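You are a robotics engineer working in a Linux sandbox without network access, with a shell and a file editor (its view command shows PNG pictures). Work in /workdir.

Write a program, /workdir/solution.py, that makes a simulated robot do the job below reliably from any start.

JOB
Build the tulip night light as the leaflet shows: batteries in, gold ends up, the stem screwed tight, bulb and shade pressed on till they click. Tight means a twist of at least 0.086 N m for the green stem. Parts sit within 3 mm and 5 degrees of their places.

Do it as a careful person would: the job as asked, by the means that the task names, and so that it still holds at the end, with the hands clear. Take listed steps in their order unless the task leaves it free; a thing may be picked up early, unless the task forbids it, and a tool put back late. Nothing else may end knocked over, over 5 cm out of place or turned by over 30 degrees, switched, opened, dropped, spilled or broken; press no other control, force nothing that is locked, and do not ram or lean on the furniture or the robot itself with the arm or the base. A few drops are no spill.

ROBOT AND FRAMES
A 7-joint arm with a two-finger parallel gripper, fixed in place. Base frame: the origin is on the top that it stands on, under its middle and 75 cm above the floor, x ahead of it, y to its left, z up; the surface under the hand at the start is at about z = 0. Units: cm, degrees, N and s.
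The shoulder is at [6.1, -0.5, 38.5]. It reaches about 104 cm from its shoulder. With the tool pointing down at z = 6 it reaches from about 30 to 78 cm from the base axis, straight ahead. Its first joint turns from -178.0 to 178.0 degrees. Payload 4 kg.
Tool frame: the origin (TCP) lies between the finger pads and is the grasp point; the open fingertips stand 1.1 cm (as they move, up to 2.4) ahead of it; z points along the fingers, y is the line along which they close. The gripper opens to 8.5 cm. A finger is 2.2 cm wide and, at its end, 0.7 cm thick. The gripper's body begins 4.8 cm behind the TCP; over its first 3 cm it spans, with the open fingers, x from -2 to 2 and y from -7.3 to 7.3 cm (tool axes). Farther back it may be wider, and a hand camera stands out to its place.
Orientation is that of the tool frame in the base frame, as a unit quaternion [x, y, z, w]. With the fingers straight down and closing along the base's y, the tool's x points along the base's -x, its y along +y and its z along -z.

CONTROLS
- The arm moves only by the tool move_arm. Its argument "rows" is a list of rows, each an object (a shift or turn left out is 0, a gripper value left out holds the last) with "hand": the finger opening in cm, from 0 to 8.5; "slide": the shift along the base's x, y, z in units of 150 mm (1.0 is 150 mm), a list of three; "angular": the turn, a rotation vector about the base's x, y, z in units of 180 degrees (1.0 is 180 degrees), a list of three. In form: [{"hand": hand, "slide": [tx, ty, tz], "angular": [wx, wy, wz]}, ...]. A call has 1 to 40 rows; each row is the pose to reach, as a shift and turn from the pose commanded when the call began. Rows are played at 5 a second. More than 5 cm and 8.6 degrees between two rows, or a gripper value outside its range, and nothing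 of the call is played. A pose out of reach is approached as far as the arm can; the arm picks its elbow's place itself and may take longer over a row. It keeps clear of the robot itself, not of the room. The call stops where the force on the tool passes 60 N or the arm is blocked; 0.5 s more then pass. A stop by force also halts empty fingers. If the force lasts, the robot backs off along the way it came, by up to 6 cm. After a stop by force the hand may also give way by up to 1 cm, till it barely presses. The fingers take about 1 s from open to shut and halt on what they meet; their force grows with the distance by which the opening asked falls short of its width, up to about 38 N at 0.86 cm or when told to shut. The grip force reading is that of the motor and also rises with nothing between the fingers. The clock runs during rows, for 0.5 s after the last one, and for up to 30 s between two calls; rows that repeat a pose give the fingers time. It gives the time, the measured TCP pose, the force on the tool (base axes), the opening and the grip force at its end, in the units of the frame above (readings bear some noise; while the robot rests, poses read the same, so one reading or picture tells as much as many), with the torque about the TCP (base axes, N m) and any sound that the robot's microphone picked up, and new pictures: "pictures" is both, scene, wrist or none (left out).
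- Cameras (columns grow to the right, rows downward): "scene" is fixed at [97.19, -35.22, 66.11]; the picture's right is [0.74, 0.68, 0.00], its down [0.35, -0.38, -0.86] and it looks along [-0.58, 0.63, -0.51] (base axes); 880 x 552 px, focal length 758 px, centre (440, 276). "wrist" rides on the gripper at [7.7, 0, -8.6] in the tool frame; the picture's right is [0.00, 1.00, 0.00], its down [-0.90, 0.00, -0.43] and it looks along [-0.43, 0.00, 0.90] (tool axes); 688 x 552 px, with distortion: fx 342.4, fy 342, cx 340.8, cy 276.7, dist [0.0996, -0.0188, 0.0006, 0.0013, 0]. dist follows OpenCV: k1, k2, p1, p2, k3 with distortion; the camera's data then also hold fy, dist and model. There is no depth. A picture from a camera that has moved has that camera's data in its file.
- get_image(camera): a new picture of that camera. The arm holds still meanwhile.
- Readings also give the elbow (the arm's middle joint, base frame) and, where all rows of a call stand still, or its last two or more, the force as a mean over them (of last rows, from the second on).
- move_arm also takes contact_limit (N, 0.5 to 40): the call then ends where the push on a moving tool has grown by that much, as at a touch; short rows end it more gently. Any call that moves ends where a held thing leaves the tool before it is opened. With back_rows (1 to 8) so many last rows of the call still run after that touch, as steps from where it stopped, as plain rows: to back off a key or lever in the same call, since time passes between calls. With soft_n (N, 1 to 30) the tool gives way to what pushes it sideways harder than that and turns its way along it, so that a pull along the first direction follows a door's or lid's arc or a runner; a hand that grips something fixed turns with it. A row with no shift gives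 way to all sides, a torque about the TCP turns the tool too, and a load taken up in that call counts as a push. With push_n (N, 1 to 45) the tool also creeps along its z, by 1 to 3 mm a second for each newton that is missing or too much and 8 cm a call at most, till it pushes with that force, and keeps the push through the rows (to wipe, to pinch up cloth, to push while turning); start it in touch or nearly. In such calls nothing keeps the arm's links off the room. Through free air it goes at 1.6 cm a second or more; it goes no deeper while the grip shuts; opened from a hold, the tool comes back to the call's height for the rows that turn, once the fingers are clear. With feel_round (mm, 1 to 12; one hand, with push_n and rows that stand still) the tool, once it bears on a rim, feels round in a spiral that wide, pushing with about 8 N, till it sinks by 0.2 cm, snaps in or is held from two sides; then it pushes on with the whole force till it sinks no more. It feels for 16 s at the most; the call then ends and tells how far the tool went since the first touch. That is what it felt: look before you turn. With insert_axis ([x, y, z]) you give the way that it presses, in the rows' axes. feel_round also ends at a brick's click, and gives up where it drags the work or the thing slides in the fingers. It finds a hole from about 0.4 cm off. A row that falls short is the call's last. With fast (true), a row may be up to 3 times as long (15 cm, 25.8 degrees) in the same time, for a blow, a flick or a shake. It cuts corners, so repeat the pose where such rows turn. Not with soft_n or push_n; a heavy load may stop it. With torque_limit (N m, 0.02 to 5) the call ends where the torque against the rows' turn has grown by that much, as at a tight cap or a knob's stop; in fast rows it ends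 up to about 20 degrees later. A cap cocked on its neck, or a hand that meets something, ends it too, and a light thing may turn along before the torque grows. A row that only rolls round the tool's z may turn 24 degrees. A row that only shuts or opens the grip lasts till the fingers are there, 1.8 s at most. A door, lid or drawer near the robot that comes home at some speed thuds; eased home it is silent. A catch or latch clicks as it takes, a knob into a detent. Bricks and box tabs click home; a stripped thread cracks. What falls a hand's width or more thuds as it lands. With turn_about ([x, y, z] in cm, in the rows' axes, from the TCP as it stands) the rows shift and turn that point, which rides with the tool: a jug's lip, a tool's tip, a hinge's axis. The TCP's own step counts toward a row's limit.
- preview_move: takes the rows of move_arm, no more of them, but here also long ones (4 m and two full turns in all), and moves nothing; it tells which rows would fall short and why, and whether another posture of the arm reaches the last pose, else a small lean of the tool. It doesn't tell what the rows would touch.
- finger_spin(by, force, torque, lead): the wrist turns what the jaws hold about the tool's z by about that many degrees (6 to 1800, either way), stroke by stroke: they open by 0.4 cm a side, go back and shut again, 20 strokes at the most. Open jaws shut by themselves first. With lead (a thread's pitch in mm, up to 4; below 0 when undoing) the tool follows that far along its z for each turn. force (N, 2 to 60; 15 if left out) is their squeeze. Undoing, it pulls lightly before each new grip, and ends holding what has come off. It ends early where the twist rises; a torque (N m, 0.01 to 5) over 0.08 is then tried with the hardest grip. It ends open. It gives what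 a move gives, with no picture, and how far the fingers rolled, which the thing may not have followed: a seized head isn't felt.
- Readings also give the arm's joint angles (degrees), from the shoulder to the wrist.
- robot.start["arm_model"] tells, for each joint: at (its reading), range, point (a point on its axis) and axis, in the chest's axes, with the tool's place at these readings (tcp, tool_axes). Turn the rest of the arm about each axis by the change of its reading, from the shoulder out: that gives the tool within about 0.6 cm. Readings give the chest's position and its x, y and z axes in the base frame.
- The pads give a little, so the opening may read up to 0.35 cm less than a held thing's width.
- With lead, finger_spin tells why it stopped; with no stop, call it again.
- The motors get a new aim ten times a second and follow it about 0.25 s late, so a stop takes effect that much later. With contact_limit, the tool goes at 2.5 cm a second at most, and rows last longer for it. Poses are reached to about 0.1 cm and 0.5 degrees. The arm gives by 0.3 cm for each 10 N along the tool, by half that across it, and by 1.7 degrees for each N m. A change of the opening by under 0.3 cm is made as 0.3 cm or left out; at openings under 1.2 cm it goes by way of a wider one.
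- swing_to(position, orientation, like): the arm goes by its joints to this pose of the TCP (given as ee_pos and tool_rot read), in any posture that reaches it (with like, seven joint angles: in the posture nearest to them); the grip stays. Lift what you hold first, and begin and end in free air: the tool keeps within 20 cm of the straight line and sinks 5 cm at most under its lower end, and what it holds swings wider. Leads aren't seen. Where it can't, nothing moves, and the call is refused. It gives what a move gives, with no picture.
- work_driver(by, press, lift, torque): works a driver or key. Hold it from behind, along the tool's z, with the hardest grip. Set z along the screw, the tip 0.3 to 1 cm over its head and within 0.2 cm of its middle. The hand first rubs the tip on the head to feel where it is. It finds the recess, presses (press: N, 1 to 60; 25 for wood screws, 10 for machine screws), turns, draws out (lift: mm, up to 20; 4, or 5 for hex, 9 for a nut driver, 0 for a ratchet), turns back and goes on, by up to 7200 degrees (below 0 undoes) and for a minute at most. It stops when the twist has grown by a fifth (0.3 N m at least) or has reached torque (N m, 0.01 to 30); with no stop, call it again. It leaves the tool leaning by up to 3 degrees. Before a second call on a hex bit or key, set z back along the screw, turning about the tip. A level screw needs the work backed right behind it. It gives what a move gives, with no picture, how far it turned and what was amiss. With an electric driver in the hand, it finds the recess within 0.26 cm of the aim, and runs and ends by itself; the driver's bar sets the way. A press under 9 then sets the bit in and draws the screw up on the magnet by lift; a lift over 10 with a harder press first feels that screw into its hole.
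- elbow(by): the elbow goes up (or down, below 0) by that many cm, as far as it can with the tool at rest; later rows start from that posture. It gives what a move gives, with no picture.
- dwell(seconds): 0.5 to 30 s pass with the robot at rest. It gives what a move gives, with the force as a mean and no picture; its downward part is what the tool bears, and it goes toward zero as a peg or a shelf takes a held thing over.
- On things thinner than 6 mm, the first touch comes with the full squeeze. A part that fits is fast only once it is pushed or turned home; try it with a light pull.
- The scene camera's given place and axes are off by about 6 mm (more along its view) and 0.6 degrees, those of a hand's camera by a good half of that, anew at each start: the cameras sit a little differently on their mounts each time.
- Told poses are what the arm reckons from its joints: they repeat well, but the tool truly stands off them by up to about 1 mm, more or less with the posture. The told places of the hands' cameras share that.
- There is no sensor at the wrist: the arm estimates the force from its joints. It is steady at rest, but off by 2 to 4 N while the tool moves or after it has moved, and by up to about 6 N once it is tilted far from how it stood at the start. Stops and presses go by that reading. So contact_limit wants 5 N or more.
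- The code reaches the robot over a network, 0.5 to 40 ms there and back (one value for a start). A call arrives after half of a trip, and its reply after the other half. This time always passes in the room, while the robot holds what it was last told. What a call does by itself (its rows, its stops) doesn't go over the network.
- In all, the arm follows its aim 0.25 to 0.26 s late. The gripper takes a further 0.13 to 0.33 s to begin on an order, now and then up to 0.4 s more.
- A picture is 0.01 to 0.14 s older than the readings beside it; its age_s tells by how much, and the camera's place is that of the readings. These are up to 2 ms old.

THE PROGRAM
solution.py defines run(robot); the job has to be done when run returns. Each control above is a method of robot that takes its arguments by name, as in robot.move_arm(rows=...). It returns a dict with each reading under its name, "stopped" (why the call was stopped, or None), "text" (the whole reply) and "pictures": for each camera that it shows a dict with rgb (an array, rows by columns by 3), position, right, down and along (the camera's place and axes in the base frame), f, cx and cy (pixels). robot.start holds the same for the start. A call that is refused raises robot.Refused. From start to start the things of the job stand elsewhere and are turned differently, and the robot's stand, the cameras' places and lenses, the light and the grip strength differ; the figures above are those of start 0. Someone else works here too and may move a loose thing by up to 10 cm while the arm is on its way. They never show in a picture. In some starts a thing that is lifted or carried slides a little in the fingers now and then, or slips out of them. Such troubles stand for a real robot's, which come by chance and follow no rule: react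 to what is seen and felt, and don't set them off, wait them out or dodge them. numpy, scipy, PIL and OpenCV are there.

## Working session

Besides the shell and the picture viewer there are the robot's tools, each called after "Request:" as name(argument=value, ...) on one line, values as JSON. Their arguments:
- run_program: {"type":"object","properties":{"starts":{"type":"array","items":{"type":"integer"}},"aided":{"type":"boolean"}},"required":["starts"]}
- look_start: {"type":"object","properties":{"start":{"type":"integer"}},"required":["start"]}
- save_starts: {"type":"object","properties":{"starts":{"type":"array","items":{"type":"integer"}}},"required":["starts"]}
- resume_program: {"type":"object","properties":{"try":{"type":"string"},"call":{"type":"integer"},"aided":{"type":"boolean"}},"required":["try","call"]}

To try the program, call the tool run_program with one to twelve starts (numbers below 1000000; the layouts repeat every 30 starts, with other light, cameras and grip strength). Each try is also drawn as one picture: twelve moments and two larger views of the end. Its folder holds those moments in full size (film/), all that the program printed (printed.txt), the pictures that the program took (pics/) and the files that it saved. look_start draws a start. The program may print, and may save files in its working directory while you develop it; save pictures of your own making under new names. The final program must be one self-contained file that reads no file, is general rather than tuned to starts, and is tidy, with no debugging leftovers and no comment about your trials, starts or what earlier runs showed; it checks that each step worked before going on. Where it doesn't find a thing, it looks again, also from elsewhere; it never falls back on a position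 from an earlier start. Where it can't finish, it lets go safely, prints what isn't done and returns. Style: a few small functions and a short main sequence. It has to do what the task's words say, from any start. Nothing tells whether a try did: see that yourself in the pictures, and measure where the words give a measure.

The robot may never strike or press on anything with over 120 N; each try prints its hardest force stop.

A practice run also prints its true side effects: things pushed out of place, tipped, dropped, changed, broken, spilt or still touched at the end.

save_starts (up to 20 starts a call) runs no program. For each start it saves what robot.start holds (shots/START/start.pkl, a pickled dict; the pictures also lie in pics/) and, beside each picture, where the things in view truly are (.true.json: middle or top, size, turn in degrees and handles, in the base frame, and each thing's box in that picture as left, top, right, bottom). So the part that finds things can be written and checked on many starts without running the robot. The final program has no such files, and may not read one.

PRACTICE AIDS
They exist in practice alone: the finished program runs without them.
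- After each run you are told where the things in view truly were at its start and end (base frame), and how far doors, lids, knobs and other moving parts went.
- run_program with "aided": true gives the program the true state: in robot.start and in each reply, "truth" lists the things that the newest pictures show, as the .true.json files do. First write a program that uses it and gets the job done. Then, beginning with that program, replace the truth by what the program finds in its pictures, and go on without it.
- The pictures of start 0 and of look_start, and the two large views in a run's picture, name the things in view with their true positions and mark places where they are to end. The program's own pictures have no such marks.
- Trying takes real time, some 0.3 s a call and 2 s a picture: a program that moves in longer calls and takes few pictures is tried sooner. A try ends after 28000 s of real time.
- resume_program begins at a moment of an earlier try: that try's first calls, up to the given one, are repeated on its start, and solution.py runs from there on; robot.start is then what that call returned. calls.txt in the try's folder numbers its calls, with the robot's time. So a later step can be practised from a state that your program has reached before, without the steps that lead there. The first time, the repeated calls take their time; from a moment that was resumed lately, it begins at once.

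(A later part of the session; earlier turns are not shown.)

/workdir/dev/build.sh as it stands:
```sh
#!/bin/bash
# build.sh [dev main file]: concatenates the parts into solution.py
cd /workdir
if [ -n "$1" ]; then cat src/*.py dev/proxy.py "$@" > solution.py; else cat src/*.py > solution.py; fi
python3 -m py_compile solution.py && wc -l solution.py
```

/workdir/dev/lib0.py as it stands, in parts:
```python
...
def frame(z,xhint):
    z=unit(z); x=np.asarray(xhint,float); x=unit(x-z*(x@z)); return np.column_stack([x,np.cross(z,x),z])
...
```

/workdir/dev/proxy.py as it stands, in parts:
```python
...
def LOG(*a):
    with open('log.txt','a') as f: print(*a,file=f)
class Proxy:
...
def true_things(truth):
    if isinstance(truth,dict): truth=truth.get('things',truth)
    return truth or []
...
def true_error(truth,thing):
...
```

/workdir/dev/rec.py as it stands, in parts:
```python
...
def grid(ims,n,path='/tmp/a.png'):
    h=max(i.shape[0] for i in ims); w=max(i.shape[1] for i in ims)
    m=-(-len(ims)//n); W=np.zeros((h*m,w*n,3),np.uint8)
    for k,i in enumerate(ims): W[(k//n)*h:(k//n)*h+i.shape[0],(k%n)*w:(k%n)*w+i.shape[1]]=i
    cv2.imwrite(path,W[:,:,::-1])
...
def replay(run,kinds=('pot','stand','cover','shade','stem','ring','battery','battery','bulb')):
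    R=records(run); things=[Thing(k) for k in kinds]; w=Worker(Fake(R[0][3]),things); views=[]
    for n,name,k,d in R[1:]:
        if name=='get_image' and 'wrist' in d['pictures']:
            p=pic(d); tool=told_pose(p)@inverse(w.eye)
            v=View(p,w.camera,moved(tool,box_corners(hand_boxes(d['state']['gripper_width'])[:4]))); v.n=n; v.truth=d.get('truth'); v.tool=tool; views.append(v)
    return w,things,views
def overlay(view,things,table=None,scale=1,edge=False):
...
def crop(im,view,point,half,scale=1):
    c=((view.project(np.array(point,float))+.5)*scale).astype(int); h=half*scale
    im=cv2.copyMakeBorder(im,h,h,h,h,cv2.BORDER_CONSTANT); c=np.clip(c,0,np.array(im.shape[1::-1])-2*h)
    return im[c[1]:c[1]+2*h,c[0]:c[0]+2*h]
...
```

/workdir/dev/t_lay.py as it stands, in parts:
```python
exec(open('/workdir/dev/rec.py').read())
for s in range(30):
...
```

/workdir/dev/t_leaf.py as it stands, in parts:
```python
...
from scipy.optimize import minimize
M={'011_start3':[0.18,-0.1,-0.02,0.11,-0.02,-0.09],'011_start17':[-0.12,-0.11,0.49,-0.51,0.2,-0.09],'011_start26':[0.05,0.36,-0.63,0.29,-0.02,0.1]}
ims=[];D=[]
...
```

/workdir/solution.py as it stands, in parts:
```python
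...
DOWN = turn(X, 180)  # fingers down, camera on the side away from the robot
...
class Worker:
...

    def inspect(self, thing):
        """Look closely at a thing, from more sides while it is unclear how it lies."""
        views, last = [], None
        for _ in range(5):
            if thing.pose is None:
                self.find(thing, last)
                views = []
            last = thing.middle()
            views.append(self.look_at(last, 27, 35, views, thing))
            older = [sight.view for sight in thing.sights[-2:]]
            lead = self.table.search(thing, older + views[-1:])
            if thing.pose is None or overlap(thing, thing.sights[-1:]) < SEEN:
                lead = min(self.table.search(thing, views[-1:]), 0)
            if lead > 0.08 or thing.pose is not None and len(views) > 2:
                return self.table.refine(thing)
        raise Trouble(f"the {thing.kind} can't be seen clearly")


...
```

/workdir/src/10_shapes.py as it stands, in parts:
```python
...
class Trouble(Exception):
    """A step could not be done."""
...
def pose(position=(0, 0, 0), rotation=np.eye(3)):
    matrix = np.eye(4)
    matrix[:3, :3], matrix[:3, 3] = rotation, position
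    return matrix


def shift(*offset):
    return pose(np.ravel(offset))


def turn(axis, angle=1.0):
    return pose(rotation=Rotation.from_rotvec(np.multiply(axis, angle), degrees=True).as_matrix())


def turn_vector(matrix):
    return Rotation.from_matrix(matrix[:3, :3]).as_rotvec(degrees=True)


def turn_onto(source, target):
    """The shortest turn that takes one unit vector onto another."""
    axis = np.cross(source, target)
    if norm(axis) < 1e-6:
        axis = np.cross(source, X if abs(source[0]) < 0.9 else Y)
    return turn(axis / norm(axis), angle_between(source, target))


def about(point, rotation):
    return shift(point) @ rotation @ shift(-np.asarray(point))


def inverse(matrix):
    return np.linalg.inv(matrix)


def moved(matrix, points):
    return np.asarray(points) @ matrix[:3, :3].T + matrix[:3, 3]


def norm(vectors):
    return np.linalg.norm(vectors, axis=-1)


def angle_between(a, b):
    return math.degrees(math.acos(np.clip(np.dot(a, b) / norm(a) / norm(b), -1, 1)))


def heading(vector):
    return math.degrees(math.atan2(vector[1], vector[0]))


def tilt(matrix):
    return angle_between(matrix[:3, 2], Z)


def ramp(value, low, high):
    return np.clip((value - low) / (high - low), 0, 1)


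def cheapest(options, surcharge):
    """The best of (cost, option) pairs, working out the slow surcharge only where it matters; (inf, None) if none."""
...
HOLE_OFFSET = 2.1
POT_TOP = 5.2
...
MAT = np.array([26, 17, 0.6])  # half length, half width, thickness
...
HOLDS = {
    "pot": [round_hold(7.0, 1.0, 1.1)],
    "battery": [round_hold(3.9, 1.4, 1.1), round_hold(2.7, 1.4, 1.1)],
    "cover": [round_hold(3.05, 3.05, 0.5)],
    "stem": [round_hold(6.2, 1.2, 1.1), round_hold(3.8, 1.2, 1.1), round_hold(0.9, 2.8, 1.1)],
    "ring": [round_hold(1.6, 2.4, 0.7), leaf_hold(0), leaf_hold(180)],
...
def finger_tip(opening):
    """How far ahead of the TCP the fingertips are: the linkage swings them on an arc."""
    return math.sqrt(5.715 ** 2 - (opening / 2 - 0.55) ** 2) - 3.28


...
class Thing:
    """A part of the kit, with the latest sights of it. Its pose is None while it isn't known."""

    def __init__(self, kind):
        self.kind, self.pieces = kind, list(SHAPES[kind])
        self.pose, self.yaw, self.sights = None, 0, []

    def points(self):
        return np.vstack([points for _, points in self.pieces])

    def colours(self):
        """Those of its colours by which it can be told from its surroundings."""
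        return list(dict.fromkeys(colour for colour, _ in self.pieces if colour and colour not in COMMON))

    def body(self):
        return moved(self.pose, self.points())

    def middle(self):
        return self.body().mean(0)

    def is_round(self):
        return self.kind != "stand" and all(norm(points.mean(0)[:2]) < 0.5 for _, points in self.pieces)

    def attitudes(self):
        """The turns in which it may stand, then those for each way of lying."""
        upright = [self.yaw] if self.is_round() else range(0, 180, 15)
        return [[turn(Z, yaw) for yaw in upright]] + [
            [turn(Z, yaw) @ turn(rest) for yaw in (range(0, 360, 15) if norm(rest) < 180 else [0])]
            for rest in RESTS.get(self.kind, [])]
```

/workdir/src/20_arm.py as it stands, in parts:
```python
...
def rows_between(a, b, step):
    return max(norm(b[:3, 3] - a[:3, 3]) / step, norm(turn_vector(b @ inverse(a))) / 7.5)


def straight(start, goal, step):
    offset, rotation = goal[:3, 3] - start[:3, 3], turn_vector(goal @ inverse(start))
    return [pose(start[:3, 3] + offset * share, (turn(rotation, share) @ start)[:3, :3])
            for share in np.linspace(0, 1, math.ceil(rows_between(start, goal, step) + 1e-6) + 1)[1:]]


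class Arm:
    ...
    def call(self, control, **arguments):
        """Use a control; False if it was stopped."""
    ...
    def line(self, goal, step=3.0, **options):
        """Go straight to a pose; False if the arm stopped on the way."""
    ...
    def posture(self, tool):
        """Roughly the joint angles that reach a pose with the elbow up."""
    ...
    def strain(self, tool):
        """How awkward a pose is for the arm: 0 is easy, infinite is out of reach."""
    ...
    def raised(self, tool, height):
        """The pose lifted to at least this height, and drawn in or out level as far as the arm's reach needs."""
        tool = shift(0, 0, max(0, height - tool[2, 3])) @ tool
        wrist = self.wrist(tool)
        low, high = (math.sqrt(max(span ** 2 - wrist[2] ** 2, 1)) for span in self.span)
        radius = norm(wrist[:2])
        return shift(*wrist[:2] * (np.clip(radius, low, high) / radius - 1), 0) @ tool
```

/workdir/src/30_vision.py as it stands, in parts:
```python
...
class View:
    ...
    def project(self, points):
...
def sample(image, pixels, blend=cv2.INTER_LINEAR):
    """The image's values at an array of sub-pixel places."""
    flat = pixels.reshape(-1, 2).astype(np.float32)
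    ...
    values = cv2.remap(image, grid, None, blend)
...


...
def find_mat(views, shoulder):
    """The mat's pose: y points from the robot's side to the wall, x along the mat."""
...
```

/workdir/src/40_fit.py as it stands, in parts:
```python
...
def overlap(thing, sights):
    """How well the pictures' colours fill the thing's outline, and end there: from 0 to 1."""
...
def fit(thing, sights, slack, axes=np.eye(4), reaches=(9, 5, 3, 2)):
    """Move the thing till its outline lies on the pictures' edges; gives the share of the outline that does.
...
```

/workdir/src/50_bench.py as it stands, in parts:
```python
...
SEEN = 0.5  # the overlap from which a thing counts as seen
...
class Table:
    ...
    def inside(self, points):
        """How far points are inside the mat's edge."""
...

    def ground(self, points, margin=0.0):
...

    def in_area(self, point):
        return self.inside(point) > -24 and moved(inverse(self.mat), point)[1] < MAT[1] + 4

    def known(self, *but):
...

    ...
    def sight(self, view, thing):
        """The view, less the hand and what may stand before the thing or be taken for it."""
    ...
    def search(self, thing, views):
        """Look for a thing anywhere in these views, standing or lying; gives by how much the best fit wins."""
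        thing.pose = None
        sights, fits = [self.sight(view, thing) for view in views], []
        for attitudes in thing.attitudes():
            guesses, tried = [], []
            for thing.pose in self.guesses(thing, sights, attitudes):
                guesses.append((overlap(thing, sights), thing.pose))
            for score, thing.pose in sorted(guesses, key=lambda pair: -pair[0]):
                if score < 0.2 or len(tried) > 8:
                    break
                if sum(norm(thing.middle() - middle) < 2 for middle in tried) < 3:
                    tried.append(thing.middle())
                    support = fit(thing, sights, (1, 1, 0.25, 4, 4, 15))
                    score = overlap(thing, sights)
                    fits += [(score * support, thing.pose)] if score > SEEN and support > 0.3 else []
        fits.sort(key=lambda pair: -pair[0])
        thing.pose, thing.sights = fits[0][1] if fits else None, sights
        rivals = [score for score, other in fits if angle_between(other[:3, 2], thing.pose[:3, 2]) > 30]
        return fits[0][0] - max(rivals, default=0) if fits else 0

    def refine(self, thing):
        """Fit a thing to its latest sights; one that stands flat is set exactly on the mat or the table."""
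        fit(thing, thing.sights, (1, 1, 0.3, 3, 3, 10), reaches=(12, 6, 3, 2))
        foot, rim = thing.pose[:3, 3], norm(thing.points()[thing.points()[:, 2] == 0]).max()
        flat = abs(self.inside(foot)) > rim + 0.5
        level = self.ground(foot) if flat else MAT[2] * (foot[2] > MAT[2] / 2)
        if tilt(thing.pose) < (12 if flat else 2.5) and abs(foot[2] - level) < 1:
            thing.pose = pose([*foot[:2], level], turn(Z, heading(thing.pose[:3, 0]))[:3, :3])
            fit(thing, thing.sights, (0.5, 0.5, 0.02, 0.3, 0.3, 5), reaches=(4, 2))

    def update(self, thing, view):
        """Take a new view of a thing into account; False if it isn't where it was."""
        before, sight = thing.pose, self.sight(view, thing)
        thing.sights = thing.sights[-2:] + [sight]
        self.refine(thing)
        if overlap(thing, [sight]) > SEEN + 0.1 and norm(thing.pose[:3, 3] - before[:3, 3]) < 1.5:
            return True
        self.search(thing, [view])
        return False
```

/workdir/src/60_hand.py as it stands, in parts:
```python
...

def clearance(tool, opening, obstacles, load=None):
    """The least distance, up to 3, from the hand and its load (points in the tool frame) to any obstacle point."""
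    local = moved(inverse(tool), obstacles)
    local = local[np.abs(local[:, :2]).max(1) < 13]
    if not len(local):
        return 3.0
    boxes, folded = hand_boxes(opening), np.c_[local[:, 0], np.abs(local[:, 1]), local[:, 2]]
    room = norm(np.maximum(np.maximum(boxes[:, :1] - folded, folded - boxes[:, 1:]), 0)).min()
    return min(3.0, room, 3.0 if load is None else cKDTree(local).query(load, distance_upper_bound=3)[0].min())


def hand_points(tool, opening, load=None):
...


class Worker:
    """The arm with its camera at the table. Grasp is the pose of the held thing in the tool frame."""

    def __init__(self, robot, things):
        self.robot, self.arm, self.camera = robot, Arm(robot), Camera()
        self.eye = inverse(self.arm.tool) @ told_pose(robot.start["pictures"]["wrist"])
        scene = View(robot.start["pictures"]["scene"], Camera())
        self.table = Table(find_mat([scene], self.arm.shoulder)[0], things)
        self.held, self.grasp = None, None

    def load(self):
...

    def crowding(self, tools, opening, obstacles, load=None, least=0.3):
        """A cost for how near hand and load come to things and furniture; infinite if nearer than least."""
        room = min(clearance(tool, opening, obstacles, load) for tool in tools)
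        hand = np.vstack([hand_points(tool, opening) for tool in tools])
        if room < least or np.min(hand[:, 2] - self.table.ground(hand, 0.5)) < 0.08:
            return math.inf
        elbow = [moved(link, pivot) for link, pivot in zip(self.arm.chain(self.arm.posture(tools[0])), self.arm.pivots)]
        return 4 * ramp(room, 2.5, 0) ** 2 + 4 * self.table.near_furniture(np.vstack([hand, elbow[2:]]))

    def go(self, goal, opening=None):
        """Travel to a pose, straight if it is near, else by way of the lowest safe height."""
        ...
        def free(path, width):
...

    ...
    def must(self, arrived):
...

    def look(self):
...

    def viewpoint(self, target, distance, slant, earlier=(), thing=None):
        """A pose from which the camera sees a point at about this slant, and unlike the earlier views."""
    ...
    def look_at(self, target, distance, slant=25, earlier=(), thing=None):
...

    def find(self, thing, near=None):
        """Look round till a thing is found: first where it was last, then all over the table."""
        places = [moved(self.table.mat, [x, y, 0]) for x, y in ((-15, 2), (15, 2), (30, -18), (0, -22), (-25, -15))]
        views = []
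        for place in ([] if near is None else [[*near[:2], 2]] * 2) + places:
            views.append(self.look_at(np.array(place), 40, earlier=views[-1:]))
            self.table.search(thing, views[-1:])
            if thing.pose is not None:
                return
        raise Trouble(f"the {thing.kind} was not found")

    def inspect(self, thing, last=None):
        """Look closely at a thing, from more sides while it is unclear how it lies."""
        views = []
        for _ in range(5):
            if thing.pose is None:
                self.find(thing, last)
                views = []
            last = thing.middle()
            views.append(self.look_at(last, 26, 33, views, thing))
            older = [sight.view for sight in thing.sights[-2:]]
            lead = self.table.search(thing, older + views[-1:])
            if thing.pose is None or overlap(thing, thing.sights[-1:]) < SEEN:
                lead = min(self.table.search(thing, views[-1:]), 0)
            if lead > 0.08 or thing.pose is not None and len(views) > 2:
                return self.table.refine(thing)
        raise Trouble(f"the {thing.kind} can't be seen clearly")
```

```bash
cd /workdir && python3 - <<'E'
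p='src/50_bench.py'; s=open(p).read()
old=s[s.index("        foot, rim = thing.pose"):s.index("    def update(self")]
new='''        foot, rim = thing.pose[:3, 3], norm(thing.points()[thing.points()[:, 2] == 0]).max()
        astride = -rim - 0.5 < self.inside(foot) < 1
        level = MAT[2] * (foot[2] > MAT[2] / 2) if astride else self.ground(foot)
        if tilt(thing.pose) < (2.5 if astride else 12) and abs(foot[2] - level) < 1:
            thing.pose = shift(*foot[:2], level) @ turn(Z, heading(thing.pose[:3, 0]))
            fit(thing, thing.sights, (0.5, 0.5, 0.02, 0.3, 0.3, 5), reaches=(4, 2))
            thing.yaw = heading(thing.pose[:3, 0])

'''
s=s.replace(old,new); open(p,'w').write(s)
E
cat > /tmp/v.py <<'E'
exec(open('/workdir/dev/rec.py').read())
w,things,V=replay('011_start26'); T=w.table; T.mat,_=find_mat(V[:2],w.arm.shoulder); pot=things[0]
T.search(pot,V[:2]); fit(pot,[T.sight(v,pot) for v in V[:5]],(1,1,.3,3,3,10,.3,.3,.3,.4,.4,.4))
t=things[2]; T.search(t,V[:2])
near=sorted(V,key=lambda v:norm(t.middle()-v.pose[:3,3])+.03*norm(v.project(t.middle())-v.centre))
T.search(t,V[:2]+near[1:2]); print(t.pose[:3,3],T.inside(t.pose[:3,3]));T.refine(t); print(t.pose[:3,3],tilt(t.pose))
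grid([crop(overlay(v,[t],T,3,True),v,t.middle(),80,3) for v in V[:2]+near[:2]],2)
E
python3 /tmp/v.py
```

```text
[48.54  2.26  0.31] 2.1571488056348045
[48.62  2.23  0.54] 0.24939333849677706
```

View /tmp/a.png

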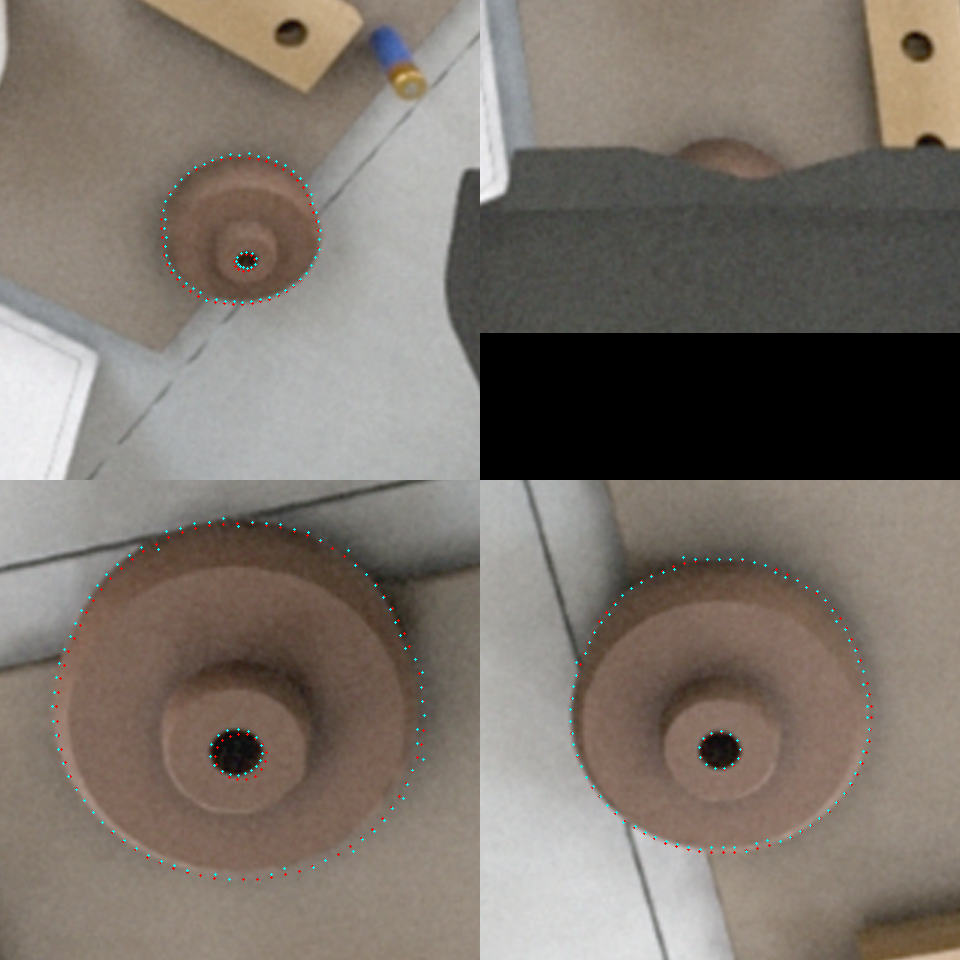

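```bash
cd /workdir && grep -h -i -E "left|stopped|heard" runs/*/printed.txt runs/*/log.txt runs/*/calls.txt 2>/dev/null | cut -c1-330 | sed -E 's/^.*(stopped|heard)/\1/' | sed -E 's/[0-9.]+/N/g' | sort | uniq -c | sort -rn | head -30; grep -h finger_spin runs/008_start27/*.txt runs/010_start27/*.txt | cut -c1-400 | head -20; python3 - <<'E'
import pickle
s=pickle.load(open('/workdir/shots/27/start.pkl','rb')); print(s.keys()); print(s['arm_model'])
E
```

```text
     11 stopped in row N: the force on the tool changed by as much as was asked; the commanded pose now lies on the row's line, as far along as the tool got
      5 stopped: the twist at the wrist rose to the torque asked for
      2 heard: snap
      1 stopped': None, 'text': 'would fall short: row N (row N: joint N at its end (N is at the shoulder); short by N cm and N degrees; no clear posture reaches the last pose from here)', 'would fall short': 'row N (row N: joint N at its end (N is at the shoulder); short by N cm and N degrees; no clear posture reaches the l
      1 stopped', 'text', 'taken', 'truth', 'pictures'] taken
67 105.5 s finger_spin
70 136.8 s finger_spin
73 168.2 s finger_spin
76 199.0 s finger_spin
79 219.5 s finger_spin
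finger_spin {'by': 360, 'force': 15, 'torque': 0.11} -> t105.5 p[ 43.81 -27.83  16.95] F[-0.6, -0.1, 1.2] M[0.01, -0.14, -0.08] w1.87 g0.1 mean force: [-0.6, -0.25, 1.18] | fingers rolled: 360.0 | strokes: 3
finger_spin {'by': 360, 'force': 15, 'torque': 0.11} -> t136.8 p[ 43.8  -27.88  16.88] F[-0.5, 0.9, 0.9] M[-0.03, 0.05, -0.1] w1.87 g0.0 mean force: [-0.86, 0.84, 0.24] | fingers rolled: 360.0 | strokes: 3
finger_spin {'by': 360, 'force': 15, 'torque': 0.11} -> t168.2 p[ 43.79 -27.85  16.81] F[-0.7, 1.0, 0.5] M[-0.03, 0.1, -0.18] w1.87 g0.0 mean force: [-0.72, 0.96, 0.43] | fingers rolled: 360.0 | strokes: 3
finger_spin {'by': 360, 'force': 15, 'torque': 0.11} -> t199.0 p[ 43.91 -27.78  16.73] F[-1.5, -0.6, 2.6] M[0.14, -0.12, -0.03] w1.87 g0.0 mean force: [-1.48, -0.57, 2.68] | fingers rolled: 360.0 | strokes: 3
finger_spin {'by': 360, 'force': 15, 'torque': 0.11} -> t219.5 p[ 43.81 -27.86  16.71] F[-0.4, 0.7, 1.1] M[-0.06, 0.18, -0.04] w1.87 g0.0 mean force: [-0.48, 0.69, 1.07] | fingers rolled: 3.0 | strokes: 2 | stopped: the twist at the wrist rose to the torque asked for
67 105.5 s finger_spin
70 136.8 s finger_spin
73 168.2 s finger_spin
76 199.0 s finger_spin
79 219.5 s finger_spin
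dict_keys(['stopped', 'text', 'time', 'ee_pos', 'tool_rot', 'contact_force', 'moment', 'gripper_width', 'gripper_force', 'joint angles', 'elbow', 'chest position', 'chest axes', 'pictures', 'arm_model'])
{'at': [-33.52, 40.61, -55.63, 87.24, 34.72, 70.5, 152.66], 'range': [[-175.0, 175.0], [-126.0, 126.0], [-175.0, 175.0], [2.0, 145.0], [-175.0, 175.0], [-117.0, 117.0], [-175.0, 175.0]], 'point': [[6.0, 0.0, -12.83], [5.7, -0.45, 0.0], [16.77, -8.54, 15.98], [28.05, -15.58, 32.29], [45.39, -6.02, 25.74], [54.26, -1.41, 22.24], [54.31, -1.37, 5.5]], 'axis': [[0.0, 0.0, 1.0], [0.5522, 0.8337, 0.0], [-0.5426, 0.3594, -0.7592], [-0.2108, 0.8167, 0.5372], [-0.8382, -0.4337, 0.3305], [-0.4597, 0.8881, -0.0004], [-0.0033, -0.0013, 1.0]], 'slides': [False, False, False, False, False, False, False], 'tcp': [54.35, -1.35, -8.71], 'tool_axes': [[-1.0, -0.0005, -0.0033], [-0.0005, 1.0, 0.0013], [0.0033, 0.0013, -1.0]]}
```

```bash
cd /workdir && grep -h -i -E "leav|left|slip|out of the" runs/*/*.txt | cut -c1-400 | head; cat runs/010_start27/log.txt | cut -c1-330 | head -60
```

```text
move_arm {} -> t230.4 p[ 61.19 -21.55   4.11] F[-0.4, -0.7, 2.1] M[0.13, 0.1, 0.01] w2.39 g25.7 mean force: [-0.67, -0.76, 1.81]
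move_arm {} -> t237.4 p[ 43.84 -27.77  23.24] F[-1.5, 1.1, 0.1] M[-0.15, -0.12, -0.11] w2.39 g25.6 
move_arm {'contact_limit': 6} -> t242.0 p[ 43.76 -27.81  14.49] F[-0.6, 0.6, 2.2] M[-0.15, -0.08, -0.12] w2.39 g25.7 stopped in row 20: the force on the tool changed by as much as was asked; the commanded pose now lies on the row's line, as far along as the tool got
   TRUE ring ([43.8, -27.8, 14.2], 144.0, 0, [11.0, 17.4])
   TRUE ring ([43.8, -27.8, 14.2], 144.0, 0, [11.0, 17.4])
move_arm {} -> t254.2 p[ 71.95 -23.54   3.58] F[-0.9, 0.0, 1.2] M[0.05, -0.07, -0.05] w1.77 g28.0 mean force: [-0.84, -0.07, 1.07]
move_arm {} -> t261.2 p[ 43.87 -27.78  22.79] F[-0.9, 0.2, 1.9] M[-0.03, -0.11, -0.05] w1.77 g27.4 
move_arm {'contact_limit': 5} -> t263.3 p[ 43.75 -27.8   21.29] F[-1.4, 0.2, 1.8] M[0.0, -0.09, -0.02] w1.77 g27.5 stopped in row 8: the force on the tool changed by as much as was asked; the commanded pose now lies on the row's line, as far along as the tool got
   TRUE bulb ([43.8, -27.8, 19.8], -162.0, 0, [18.3, 21.3])
move_arm {'push_n': 6} -> t265.5 p[ 43.8  -27.84  21.27] F[-2.1, 1.1, 7.4] M[-0.01, -0.01, -0.05] w1.77 g27.7 mean force: [-1.73, 0.75, 5.8]
   TRUE bulb ([43.9, -27.9, 19.8], -161.0, 0, [18.3, 21.3])
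move_arm {'push_n': 10} -> t267.6 p[ 43.8  -27.87  21.29] F[-2.8, 1.6, 9.6] M[0.0, -0.01, -0.04] w1.77 g28.1 mean force: [-2.78, 1.43, 9.5]
   TRUE bulb ([43.9, -27.9, 19.8], -161.0, 0, [18.3, 21.3])
move_arm {'push_n': 14} -> t269.8 p[ 43.81 -27.87  21.28] F[-2.4, 1.3, 12.4] M[0.02, 0.15, -0.09] w1.77 g28.3 mean force: [-3.54, 1.94, 13.34]
   TRUE bulb ([43.9, -27.9, 19.8], -161.0, 0, [18.3, 21.3])
move_arm {'push_n': 18} -> t271.9 p[ 43.82 -27.88  21.25] F[-3.9, 2.2, 17.7] M[0.05, 0.16, -0.09] w1.77 g27.6 mean force: [-3.87, 2.19, 17.35]
   TRUE bulb ([43.9, -27.9, 19.8], -161.0, 1, [18.3, 21.3])
move_arm {'push_n': 22} -> t274.1 p[ 43.82 -27.87  21.15] F[-5.5, 3.2, 21.1] M[0.02, 0.11, -0.05] w1.77 g28.2 mean force: [-5.51, 3.26, 21.2] | heard: snap
   TRUE bulb ([43.9, -27.9, 19.7], -160.0, 0, [18.2, 21.2])
move_arm {'push_n': 26} -> t276.3 p[ 43.87 -27.9   21.15] F[-7.3, 3.8, 27.1] M[0.08, 0.04, -0.01] w1.77 g28.6 mean force: [-6.89, 3.96, 25.74]
   TRUE bulb ([43.9, -27.9, 19.7], -160.0, 0, [18.2, 21.2])
   TRUE bulb ([43.8, -27.9, 19.7], -160.0, 0, [18.2, 21.2])
move_arm {} -> t289.6 p[ 62.9  -39.29   3.85] F[-2.3, 0.0, 4.0] M[0.17, -0.12, -0.1] w4.68 g27.5 mean force: [-1.78, -0.16, 2.64]
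move_arm {} -> t296.0 p[ 43.79 -27.85  24.82] F[-0.7, -0.7, 1.7] M[0.08, -0.04, -0.08] w4.68 g27.5 
move_arm {'contact_limit': 5} -> t298.9 p[ 43.82 -27.83  22.1 ] F[-2.3, -0.8, 1.7] M[0.04, -0.21, -0.18] w4.68 g27.8 stopped in row 11: the force on the tool changed by as much as was asked; the commanded pose now lies on the row's line, as far along as the tool got
   TRUE shade ([43.8, -27.8, 21.5], -14.0, 0, [18.8, 24.2])
move_arm {'push_n': 6} -> t301.0 p[ 43.86 -27.84  22.09] F[-2.2, -0.9, 6.0] M[0.15, 0.05, -0.12] w4.68 g27.7 mean force: [-2.47, -1.31, 5.31]
   TRUE shade ([43.9, -27.8, 21.5], -14.0, 0, [18.8, 24.1])
move_arm {'push_n': 10} -> t303.2 p[ 43.87 -27.84  22.08] F[-2.4, -1.1, 9.5] M[0.16, 0.06, -0.13] w4.68 g27.4 mean force: [-2.36, -1.06, 9.16]
   TRUE shade ([43.9, -27.8, 21.5], -14.0, 0, [18.8, 24.1])
move_arm {'push_n': 14} -> t305.3 p[ 43.89 -27.86  22.07] F[-3.5, -0.3, 13.5] M[0.17, 0.1, -0.12] w4.68 g27.6 mean force: [-3.43, -0.32, 13.45]
   TRUE shade ([43.9, -27.9, 21.5], -14.0, 0, [18.8, 24.1])
move_arm {'push_n': 18} -> t307.5 p[ 43.9  -27.87  22.05] F[-4.1, 0.2, 18.6] M[0.1, 0.1, -0.15] w4.68 g27.5 mean force: [-4.23, 0.22, 17.52]
   TRUE shade ([43.9, -27.9, 21.5], -14.0, 0, [18.8, 24.1])
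move_arm {'push_n': 22} -> t309.7 p[ 43.87 -27.92  21.91] F[-6.2, 1.6, 21.3] M[0.05, 0.03, -0.12] w4.68 g28.0 mean force: [-6.0, 1.3, 20.88] | heard: snap
   TRUE shade ([43.9, -27.9, 21.4], -14.0, 0, [18.7, 24.0])
move_arm {'push_n': 26} -> t311.8 p[ 43.97 -27.97  21.18] F[-4.8, 0.6, 23.0] M[0.09, 0.0, -0.02] w4.63 g26.2 mean force: [-4.19, 0.89, 22.7]
   TRUE shade ([43.9, -27.9, 21.4], -11.0, 0, [18.7, 24.0])
   TRUE shade ([43.9, -27.9, 21.4], -10.0, 0, [18.7, 24.0])
```

```bash
cd /workdir && cat > src/70_handling.py <<'E'


# ---------------------------------------------------------------- taking things and setting them down

LEAN = 66  # the most that the fingers lean from straight down near the table
BACK = shift(0, 0, -6)  # from a grip to where the hand hovers before and after it
Grip = namedtuple("Grip", "tool site width opening mounts")


def lean(tool):
    return angle_between(tool[:3, 2], -Z)


def landings(thing, tool, width):
    """The attitudes in which a thing held like this can be set down; the nearer to standing, the cheaper."""
    changes = [turn_onto(thing.pose[:3, 2], Z), np.eye(4)]
    if tilt(thing.pose) > 135:
        changes += [turn(tool[:3, 1], 90), turn(tool[:3, 1], -90)]
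    for change in changes:
        rest = pose(rotation=(change @ thing.pose)[:3, :3])
        rest[2, 3] = -moved(rest, thing.points())[:, 2].min()
        hand = rest @ inverse(thing.pose) @ tool
        if lean(hand) < LEAN and hand_points(hand, width)[:, 2].min() > 0.1:
            yield tilt(rest) / 9 + (lean(hand) / 45) ** 2, rest


def grips(worker, thing, skew):
    """The grips in which the pads get enough of a thing and the hand clears it and the table, each with a cost."""
    body = thing.body()
    for rank, hold in enumerate(HOLDS[thing.kind]):
        site = thing.pose @ hold.site
        for spin, pitch, spare in itertools.product(range(0, 360, hold.step), range(-165, 181, 15), (0, 0.4)):
            square = site @ turn(Z, spin) @ turn(Y, pitch) @ shift(0, 0, hold.depth - finger_tip(hold.width))
            if lean(square) > LEAN:
                continue
            tool = about(site[:3, 3], turn(Z, skew)) @ square
            rise = shift(0, 0, spare + max(0, 0.15 - worker.table.height(hand_points(tool, hold.width))))
            tool, (across, _, along) = rise @ tool, moved(inverse(rise @ tool), site[:3, 3])
            bite = min(finger_tip(hold.width) - along, 1.1 - abs(across))
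            cost = worker.arm.strain(tool) + worker.arm.strain(tool @ BACK)
            if bite < 0.25 or cost == math.inf or clearance(rise @ square, hold.width + 0.4, body) < 0.05:
                continue
            mounts = rank == pitch == spare == skew == 0 and tilt(thing.pose) < 12
            if not mounts:
                cost += 8 + min([cost for cost, _ in landings(thing, tool, hold.width)], default=math.inf)
            cost += (rank + (lean(tool) / 45) ** 2 + (tool[2, 1] / 0.3) ** 2 + 3 * ramp(bite, 1, 0) + abs(skew) / 10
                     + rows_between(worker.arm.aim, tool, 4) / 20)
            for play, extra in ((2.4 + abs(skew) / 12, 0), (1.2, 1.5)):
                yield cost + extra, Grip(tool, site, hold.width, min(8.5, hold.width + play), mounts)


def choose_grip(worker, thing):
    """A grip from which a thing can be mounted, else one to bring it nearer to that."""
    body, obstacles = thing.body(), worker.table.obstacles(thing)

    def surcharge(grip):
        way = [grip.tool, *straight(grip.tool, grip.tool @ BACK, 1.5)]
        if min(clearance(tool, grip.opening, body) for tool in way) < 0.2:
            return math.inf
        return worker.crowding(way, grip.opening, obstacles)

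    for skews in ([0], [-20, 20, -40, 40, -60, 60, 90]):
        grip = cheapest([option for skew in skews for option in grips(worker, thing, skew)], surcharge)[1]
        if grip:
            return grip
    raise Trouble(f"the {thing.kind} can't be gripped where it is")


def take(worker, thing):
    """Pick a thing up; gives whether it can be mounted from this grip."""
    arm = worker.arm
    for _ in range(4):
        worker.inspect(thing)
        grip, seen = choose_grip(worker, thing), thing.pose
        worker.go(grip.tool @ BACK, grip.opening)
        if worker.check(thing):
            break
    else:
        raise Trouble(f"the {thing.kind} doesn't stay where it is")
    worker.must(arm.line(thing.pose @ inverse(seen) @ grip.tool, 1.5, contact_limit=8))
    arm.grip(0)
    if not -0.7 < arm.width - grip.width < 0.5:
        worker.let_go()
        raise Trouble(f"the fingers missed the {thing.kind}")
    grasp = inverse(arm.tool) @ thing.pose
    site = grasp @ inverse(seen) @ grip.site
    worker.held, worker.grasp, worker.width = thing, shift(0, -site[1, 3], 0) @ grasp, arm.width
    worker.must(arm.line(shift(0, 0, 4) @ arm.aim, 1.5))
    worker.check_grasp(worker.look())
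    return grip.mounts


def spots(worker, thing):
    """Places on the mat with room round them and in easy reach, cheapest first."""
    table, radius, options = worker.table, norm(thing.points()[:, :2]).max(), []
    others = cKDTree(table.obstacles(thing)[:, :2])
    for x, y in itertools.product(np.arange(-24, 24.1, 1.5), np.arange(-15, 12.1, 1.5)):
        spot = moved(table.mat, [x, y, MAT[2]])
        reach, way = norm((spot - worker.arm.shoulder)[:2]), norm((spot - thing.pose[:3, 3])[:2])
        if table.inside(spot) > radius + 0.5:
            options.append((((reach - 48) / 14) ** 2 + 12 * ramp(others.query(spot[:2])[0] - radius, 8, 0) ** 2
                            + way / (0.6 if thing.kind == "pot" else 30), spot))
    return sorted(options, key=lambda pair: pair[0])[:30]


def set_down(worker):
    """Set the held thing on a free place on the mat, standing if the grip allows."""
    arm, thing, load = worker.arm, worker.held, worker.load()
    obstacles, options = worker.table.obstacles(thing), []
    _, rest = min(landings(thing, thing.pose @ inverse(worker.grasp), worker.width), key=lambda pair: pair[0],
                  default=(0, pose([0, 0, 1], thing.pose[:3, :3])))
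    for (cost, spot), yaw in itertools.product(spots(worker, thing), range(-180, 180, 20)):
        tool = shift(spot) @ turn(Z, yaw) @ rest @ inverse(worker.grasp)
        options.append((cost + arm.strain(tool) + arm.strain(tool @ BACK)
                        + abs(yaw) / (4 if thing.kind == "pot" else 200), tool))
    tool = cheapest(options, lambda tool: worker.crowding(
        [tool, tool @ BACK, shift(0, 0, 3) @ tool], min(8.5, worker.width + 1.6), obstacles, load))[1]
    if tool is None:
        raise Trouble(f"there is no room to set the {thing.kind} down")
    worker.go(shift(0, 0, 3) @ tool)
    worker.check_grasp(worker.look())
    low = worker.table.height(moved(arm.aim, worker.load()))
    worker.must(arm.line(shift(0, 0, 0.6 - low) @ arm.aim, 1))
    arm.line(shift(0, 0, -0.65) @ arm.aim, 0.15, contact_limit=6)
    worker.let_go()
E
python3 - <<'E'
p='/workdir/src/50_bench.py'; s=open(p).read()
s=s.replace('''    def in_area(self, point):''','''    def height(self, points):
        """How far the lowest of these points is above the mat or the table."""
        return np.min(points[:, 2] - self.ground(points, 0.5))

    def in_area(self, point):''')
open(p,'w').write(s)
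p='/workdir/src/60_hand.py'; s=open(p).read()
s=s.replace("np.min(hand[:, 2] - self.table.ground(hand, 0.5)) < 0.08","self.table.height(hand) < 0.08")
open(p,'w').write(s)
E
```

```text
(no output)
```

```bash
cd /workdir && python3 - <<'E'
p='/workdir/src/60_hand.py'; s=open(p).read()
s=s.replace('''        self.held, self.grasp = None, None
''','''        self.held, self.grasp, self.width = None, None, None
''')
s=s.replace('''    """The arm with its camera at the table. Grasp is the pose of the held thing in the tool frame."""''','''    """The arm with its camera at the table. Grasp and width are those of the held thing, in the tool frame."""''')
s+='''
    def check(self, thing):
        """Look whether a thing is still in its place; note also how the held one sits and which others have moved."""
        view = self.look()
        if self.held:
            self.check_grasp(view)
        stayed = self.table.update(thing, view)
        self.table.review(view, thing, self.held)
        return stayed

    def check_grasp(self, view):
        """See how the held thing sits in the fingers now."""
        thing, tool, fits = self.held, view.told @ inverse(self.eye), []
        sights, pads = [self.table.sight(view, thing)], moved(tool, Z)
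        for drop, swing in [(0, 0), (0.5, 0), (1, 0), (1.6, 0), *itertools.product((0, 0.8), (-15, 15, -35, 35))]:
            thing.pose = shift(0, 0, -drop) @ about(pads, turn(tool[:3, 1], swing)) @ tool @ self.grasp
            support = fit(thing, sights, (0.25, 0.05, 0.4, 1, 4, 1), axes=tool)
            fits.append((support * overlap(thing, sights) - 0.03 * drop - abs(swing) / 500, thing.pose))
        thing.pose = max(fits, key=lambda pair: pair[0])[1]
        if self.arm.width < self.width - 0.8 or self.arm.width < 0.8 and overlap(thing, sights) < SEEN / 2:
            self.held, thing.pose, thing.lost = None, None, pads
            raise Trouble(f"the {thing.kind} slipped out of the fingers")
        self.grasp = inverse(tool) @ thing.pose

    def let_go(self, opening=None):
        """Open the fingers and draw the hand back along itself."""
        if self.held:
            self.held.pose, self.held.sights, self.held = self.arm.tool @ self.grasp, [], None
        self.arm.grip(opening or min(8.5, self.arm.width + 1.6))
        self.arm.line(self.arm.aim @ BACK)
'''
s=s.replace('''    def find(self, thing, near=None):''','''    def find(self, thing):''')
s=s.replace('''([] if near is None else [[*near[:2], 2]] * 2)''','''([] if thing.lost is None else [[*thing.lost[:2], 2]] * 2)''')
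s=s.replace('''    def inspect(self, thing, last=None):''','''    def inspect(self, thing):''')
s=s.replace('''                self.find(thing, last)
                views = []
            last = thing.middle()
            views.append(self.look_at(last, 26, 33, views, thing))''','''                self.find(thing)
                views = []
            views.append(self.look_at(thing.middle(), 26, 33, views, thing))''')
s=s.replace('''def clearance(tool''','''BACK = shift(0, 0, -6)  # from a grip to where the hand hovers before and after it


def clearance(tool''',1)
open(p,'w').write(s)
p='/workdir/src/70_handling.py'; s=open(p).read()
s=s.replace('''BACK = shift(0, 0, -6)  # from a grip to where the hand hovers before and after it
''','')
s=s.replace("        worker.let_go()\n        raise","        worker.let_go(grip.opening)\n        raise")
open(p,'w').write(s)
p='/workdir/src/10_shapes.py'; s=open(p).read()
s=s.replace("self.pose, self.yaw, self.sights = None, 0, []","self.pose, self.yaw, self.lost, self.sights = None, 0, None, []")
s=s.replace('''"""A part of the kit, with the latest sights of it. Its pose is None while it isn't known."""''','''"""A part of the kit, with the latest sights of it. While its pose is None, lost is where it was last."""''')
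open(p,'w').write(s)
p='/workdir/src/50_bench.py'; s=open(p).read()
s=s.replace('''        thing.pose = None
        sights, fits''','''        if thing.pose is not None:
            thing.lost, thing.pose = thing.middle(), None
        sights, fits''')
s+='''
    def review(self, view, *but):
        """Search anew for things that should show in a view and don't."""
        for thing in self.known(*but):
            sight, pixels = self.sight(view, thing), view.project(thing.body())
            if sample(sight.free.view(np.uint8), pixels, cv2.INTER_NEAREST).mean() > 0.7 > 3 * overlap(thing, [sight]):
                self.search(thing, [view])
'''
open(p,'w').write(s)
E
cat > src/80_steps.py <<'E'


# ---------------------------------------------------------------- the steps of the leaflet

def screw(arm):
    """Turn the stem down its thread till a second try finds it tight as well."""
    turned, tight = 0, 0
    for _ in range(8):
        stopped = not arm.call("finger_spin", by=720, force=15, torque=0.12, lead=1)
        rolled = abs(arm.state["fingers rolled"])
        turned, tight = turned + rolled, stopped and "twist" in arm.state["stopped"] and (tight * (rolled < 90) + 1)
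        if tight == 2 and turned > 720:
            return
        if tight == 2:
            arm.call("finger_spin", by=-turned - 180, force=30, lead=-1)
            turned, tight = 0, 0
    raise Trouble("the stem doesn't get tight")


def press(arm):
    """Push harder step by step till the part clicks home, then ease off."""
    for force in (12, 17, 21, 24, 27, 30, 30):
        if "snap" not in arm.heard:
            arm.call("move_arm", rows=[{}] * 8, push_n=force)
    arm.call("move_arm", rows=[{}] * 6, push_n=2)
    if "snap" not in arm.heard:
        raise Trouble("no click was heard")


# Heights of the part's foot above the pot's: where it meets the lamp, from where it is in, how far it is lowered
# and where it ends. Then its place across the pot, the colours that it covers, and how it is made fast.
Step = namedtuple("Step", "kind entry inside lowered seat x covers fasten")
STEPS = [
    Step("battery", POT_TOP, 3.6, 2.5, 1.9, HOLE_OFFSET, ["blue"], None),
    Step("battery", POT_TOP, 3.6, 2.5, 1.9, -HOLE_OFFSET, ["blue"], None),
    Step("cover", 9.7, 5.7, 5.2, 5.2, 0, ["gold", "hole", "dark"], None),
    Step("stem", 9.7, 9.25, 8.9, 8.6, 0, [], screw),
    Step("ring", 18.6, 12.0, 10.4, 10.4, 0, [], None),
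    Step("bulb", 18.6, 18.0, 17.6, 17.6, 0, ["gold"], press),
    Step("shade", 20.6, 18.6, 18.1, 18.1, 0, ["yellow", "dark"], press),
]


def on_lamp(worker, lamp, step, height, spin):
    """The tool's pose that holds the part in line with its seat, at a height."""
    return lamp.pose @ shift(step.x, 0, height) @ turn(Z, spin) @ inverse(worker.grasp)


def choose_spin(worker, lamp, step):
    """How to turn the held part about its axis so that the hand has room at the lamp."""
    arm, body, others, options = worker.arm, lamp.body(), worker.table.obstacles(worker.held, lamp), []
    for spin in range(0, 360, 15 if worker.held.is_round() else 180):
        low, high = (on_lamp(worker, lamp, step, height, spin) for height in (step.inside - 0.4, step.entry + 5))
        cost = arm.strain(low) + arm.strain(high) + 20 * ramp(clearance(low, worker.width, body), 0.6, 0)
        if step.fasten is screw:
            cost += abs(arm.posture(low)[6] + 80) / 10
        options.append((cost, (spin, low)))
    best = cheapest(options, lambda option: worker.crowding([option[1]], worker.width + 1.6, others))[1]
    if best is None:
        raise Trouble(f"the {step.kind} can't be brought to the lamp")
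    return best[0]


def line_up(worker, lamp, step):
    """Bring the held part just over its seat, looking from aside and then in line; gives its spin."""
    for _ in range(4):
        spin = choose_spin(worker, lamp, step)
        aside = on_lamp(worker, lamp, step, step.entry + 5.5, spin) @ shift(-4, 0, 0)
        worker.go(worker.arm.raised(aside, 0))
        if worker.check(lamp):
            worker.go(on_lamp(worker, lamp, step, step.entry + 1.5, spin))
            if worker.check(lamp):
                return spin
        worker.inspect(lamp)
    raise Trouble("the lamp doesn't stay where it is")


def insert(worker, lamp, step):
    """Lower the held part onto its seat; where it bears on a rim, line it up anew, then feel for the way in."""
    arm = worker.arm

    def height():
        return (inverse(lamp.pose) @ arm.tool @ worker.grasp)[2, 3]

    for feel in (False, True):
        spin = line_up(worker, lamp, step)
        axis = worker.grasp[:3, 2]
        if step.fasten and (angle_between(axis, -Z) > 5 or norm(np.cross(worker.grasp[:3, 3], axis)) > 0.35):
            raise Trouble(f"the {step.kind} sits askew in the fingers")
        depth = next((height for height in np.arange(step.lowered, step.inside, 0.1)
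                      if clearance(on_lamp(worker, lamp, step, height, spin), worker.width, lamp.body()) > 0.2),
                     step.inside - 0.1)
        worker.must(arm.line(on_lamp(worker, lamp, step, step.entry + 0.8, spin), 0.5))
        arm.aim, arm.heard = arm.tool, ""
        for goal in (step.entry + 0.3, depth):
            arm.line(on_lamp(worker, lamp, step, goal, spin), 0.25, contact_limit=6)
        if feel and height() > step.inside:
            arm.call("move_arm", rows=[{}] * 4, push_n=9, feel_round=4)
        if arm.width < worker.width - 0.8:
            worker.check_grasp(worker.look())
        if height() < step.inside:
            return
        arm.line(shift(0, 0, step.entry + 1.5 - height()) @ arm.aim, 1)
    raise Trouble(f"the {step.kind} doesn't go in")


def seated(worker, lamp, part, step):
    """Look whether a part sits in its place; if it does, it becomes part of the lamp."""
    table, views, before = worker.table, [], (lamp.pieces, part.pieces)
    lamp.pieces, part.pieces = ([piece for piece in pieces if piece[0] not in step.covers] for pieces in before)
    seat = shift(step.x, 0, step.seat)
    for _ in range(3):
        part.pose = lamp.pose @ seat
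        views.append(worker.look_at(part.middle(), 28, 35, views, lamp))
        sights = [table.sight(view, part) for view in views]
        fit(part, sights, (0.12, 0.12, 0.6, 2, 2, 6))
        off = inverse(lamp.pose @ seat) @ part.pose
        if overlap(part, sights) > SEEN and norm(off[:3, 3]) < 0.3 and norm(turn_vector(off)) < 5:
            lamp.pieces += [(colour, moved(seat @ turn(Z, heading(off[:3, 0])), points))
                            for colour, points in part.pieces]
            table.things.remove(part)
            lamp.sights = [table.sight(view, lamp) for view in views]
            return True
    lamp.pieces, part.pieces = before
    return False


def recover(worker):
    """Lift the hand clear and set down what it still holds."""
    try:
        worker.arm.line(shift(0, 0, 3) @ worker.arm.aim)
        if worker.held:
            worker.check_grasp(worker.look())
            set_down(worker)
    except Trouble as trouble:
        print(trouble)


def mount(worker, lamp, step):
    """Do one step, standing the part up or fetching it nearer first where that is needed."""
    part = next(thing for thing in worker.table.things if thing.kind == step.kind)
    for _ in range(9):
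        try:
            if worker.held or not take(worker, part):
                set_down(worker)
                continue
            insert(worker, lamp, step)
            try:
                if step.fasten:
                    step.fasten(worker.arm)
            finally:
                worker.let_go()
            if seated(worker, lamp, part, step):
                return
            print(f"the {step.kind} doesn't sit in its place")
        except Trouble as trouble:
            print(trouble)
            recover(worker)
    raise Trouble(f"the {step.kind} could not be mounted")
E
cat > src/90_main.py <<'E'


# ---------------------------------------------------------------- the job

def survey(worker, pot):
    """Find the mat and the things on the table, and learn from the pot how the hand's camera sits."""
    arm, table = worker.arm, worker.table
    places = [moved(table.mat, [x, 0, 0]) for x in (-12, 12)]
    clear = arm.raised(pose(moved(table.mat, [0, -10, arm.aim[2, 3]]), arm.aim[:3, :3]), 33)
    worker.must(arm.line(clear, 4) and arm.swing(worker.viewpoint(places[0], 50, 15)))
    views = [worker.look(), worker.look_at(places[1], 50, 15)]
    table.mat = find_mat(views, arm.shoulder)[0]
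    for thing in table.things:
        table.search(thing, views)
    for _ in range(3):
        worker.inspect(pot)
        close = [pot.sights[-1].view]
        for distance, slant in ((24, 20), (30, 35), (24, 25)):
            close.append(worker.look_at(pot.middle(), distance, slant, close, pot))
        sights = [table.sight(view, pot) for view in close]
        if all(overlap(pot, [sight]) > SEEN for sight in sights):
            break
    else:
        raise Trouble("the pot can't be seen clearly")
    pot.sights = sights
    fit(pot, sights, (1, 1, 0.3, 3, 3, 10, 0.3, 0.3, 0.3, 0.4, 0.4, 0.4))
    table.refine(pot)
    if tilt(pot.pose) < 1:
        fit(pot, sights, (0.5, 0.5, 0.02, 0.3, 0.3, 5, 0.3, 0.3, 0.3, 0.4, 0.4, 0.4), reaches=(4, 3, 2))
    table.review(close[-1], pot)


def steady(worker, pot):
    """Move the pot if it doesn't stand well on the mat or the arm can't work above it."""
    for _ in range(4):
        foot = pot.pose[:3, 3]
        tools = [shift(*foot[:2], height) @ turn(Z, heading(foot)) @ DOWN for height in (6, 32)]
        if worker.table.inside(foot) > 3.5 and sum(map(worker.arm.strain, tools)) < 4:
            return
        try:
            take(worker, pot)
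            set_down(worker)
        except Trouble as trouble:
            print(trouble)
            recover(worker)
        worker.inspect(pot)


def run(robot):
    lamp, left = Thing("pot"), list(STEPS)
    worker = Worker(robot, [lamp, Thing("stand"), *(Thing(step.kind) for step in STEPS)])
    try:
        survey(worker, lamp)
        steady(worker, lamp)
        while left:
            mount(worker, lamp, left[0])
            left.pop(0)
        print("The night light is built.")
    except Trouble as trouble:
        recover(worker)
        print(f"Stopped because {trouble}. Not mounted: {', '.join(step.kind for step in left)}.")
E
cat > dev/m2.py <<'E'
_run=run
def fresh(R):
    if R.truth is None: return []
    return true_things(R._r.preview_move(rows=[dict(slide=[0,0,0])]).get('truth'))
def wrap(owner,name,after):
    f=getattr(owner,name) if owner else globals()[name]
    def g(*a,**k):
        t0=time.process_time()
        try: r=f(*a,**k)
        except Trouble as e:
            LOG('  !!',name,'TROUBLE',e); raise
        try: LOG('  >>',name,after(r,*a,**k),'[%.1fs]'%(time.process_time()-t0))
        except Exception: LOG('  >> log failure',name,traceback.format_exc()[-300:])
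        return r
    setattr(owner,name,g) if owner else globals().__setitem__(name,g)
def run(robot):
    R=Proxy(robot); TR=lambda: true_things(R.truth)
    def q(t,s): return 'ov %.2f'%overlap(t,s) if t.pose is not None else ''
    wrap(Table,'search',lambda r,T,t,v:(true_error(TR(),t),'lead %.2f'%r,q(t,t.sights),len(v)))
    wrap(Table,'update',lambda r,T,t,v:(r,true_error(TR(),t),q(t,t.sights[-1:])))
    wrap(Worker,'inspect',lambda r,w,t:(true_error(TR(),t),q(t,t.sights[-1:])))
    wrap(Worker,'check_grasp',lambda r,w,v:(true_error(TR(),w.held),q(w.held,[w.table.sight(v,w.held)]),'grasp %s axis %s'%(w.grasp[:3,3],w.grasp[:3,2])))
    wrap(None,'choose_grip',lambda g,w,t:(t.kind,'mounts' if g.mounts else 'RESTAGE','lean %.0f'%lean(g.tool),'w',g.width,g.opening,'%s'%g.tool[:3,3]))
    wrap(None,'survey',lambda r,w,p:(true_error(TR(),p),'mount %s %s'%(w.camera.mount[:3,3],turn_vector(w.camera.mount))))
    wrap(None,'seated',lambda r,w,l,p,s:(r,true_error(TR(),p),'off %s %s'%((inverse(l.pose@shift(s.x,0,s.seat))@p.pose)[:3,3],turn_vector(inverse(l.pose)@p.pose))))
    for n in ('set_down','insert','mount','steady','recover'): wrap(None,n,lambda r,*a:'')
    try: _run(R)
    except Exception:
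        LOG(traceback.format_exc()); print(traceback.format_exc()[-900:])
    print('time',R.last['time'],'calls',R.n)
E
dev/build.sh dev/m2.py
```

```text
1302 solution.py
```

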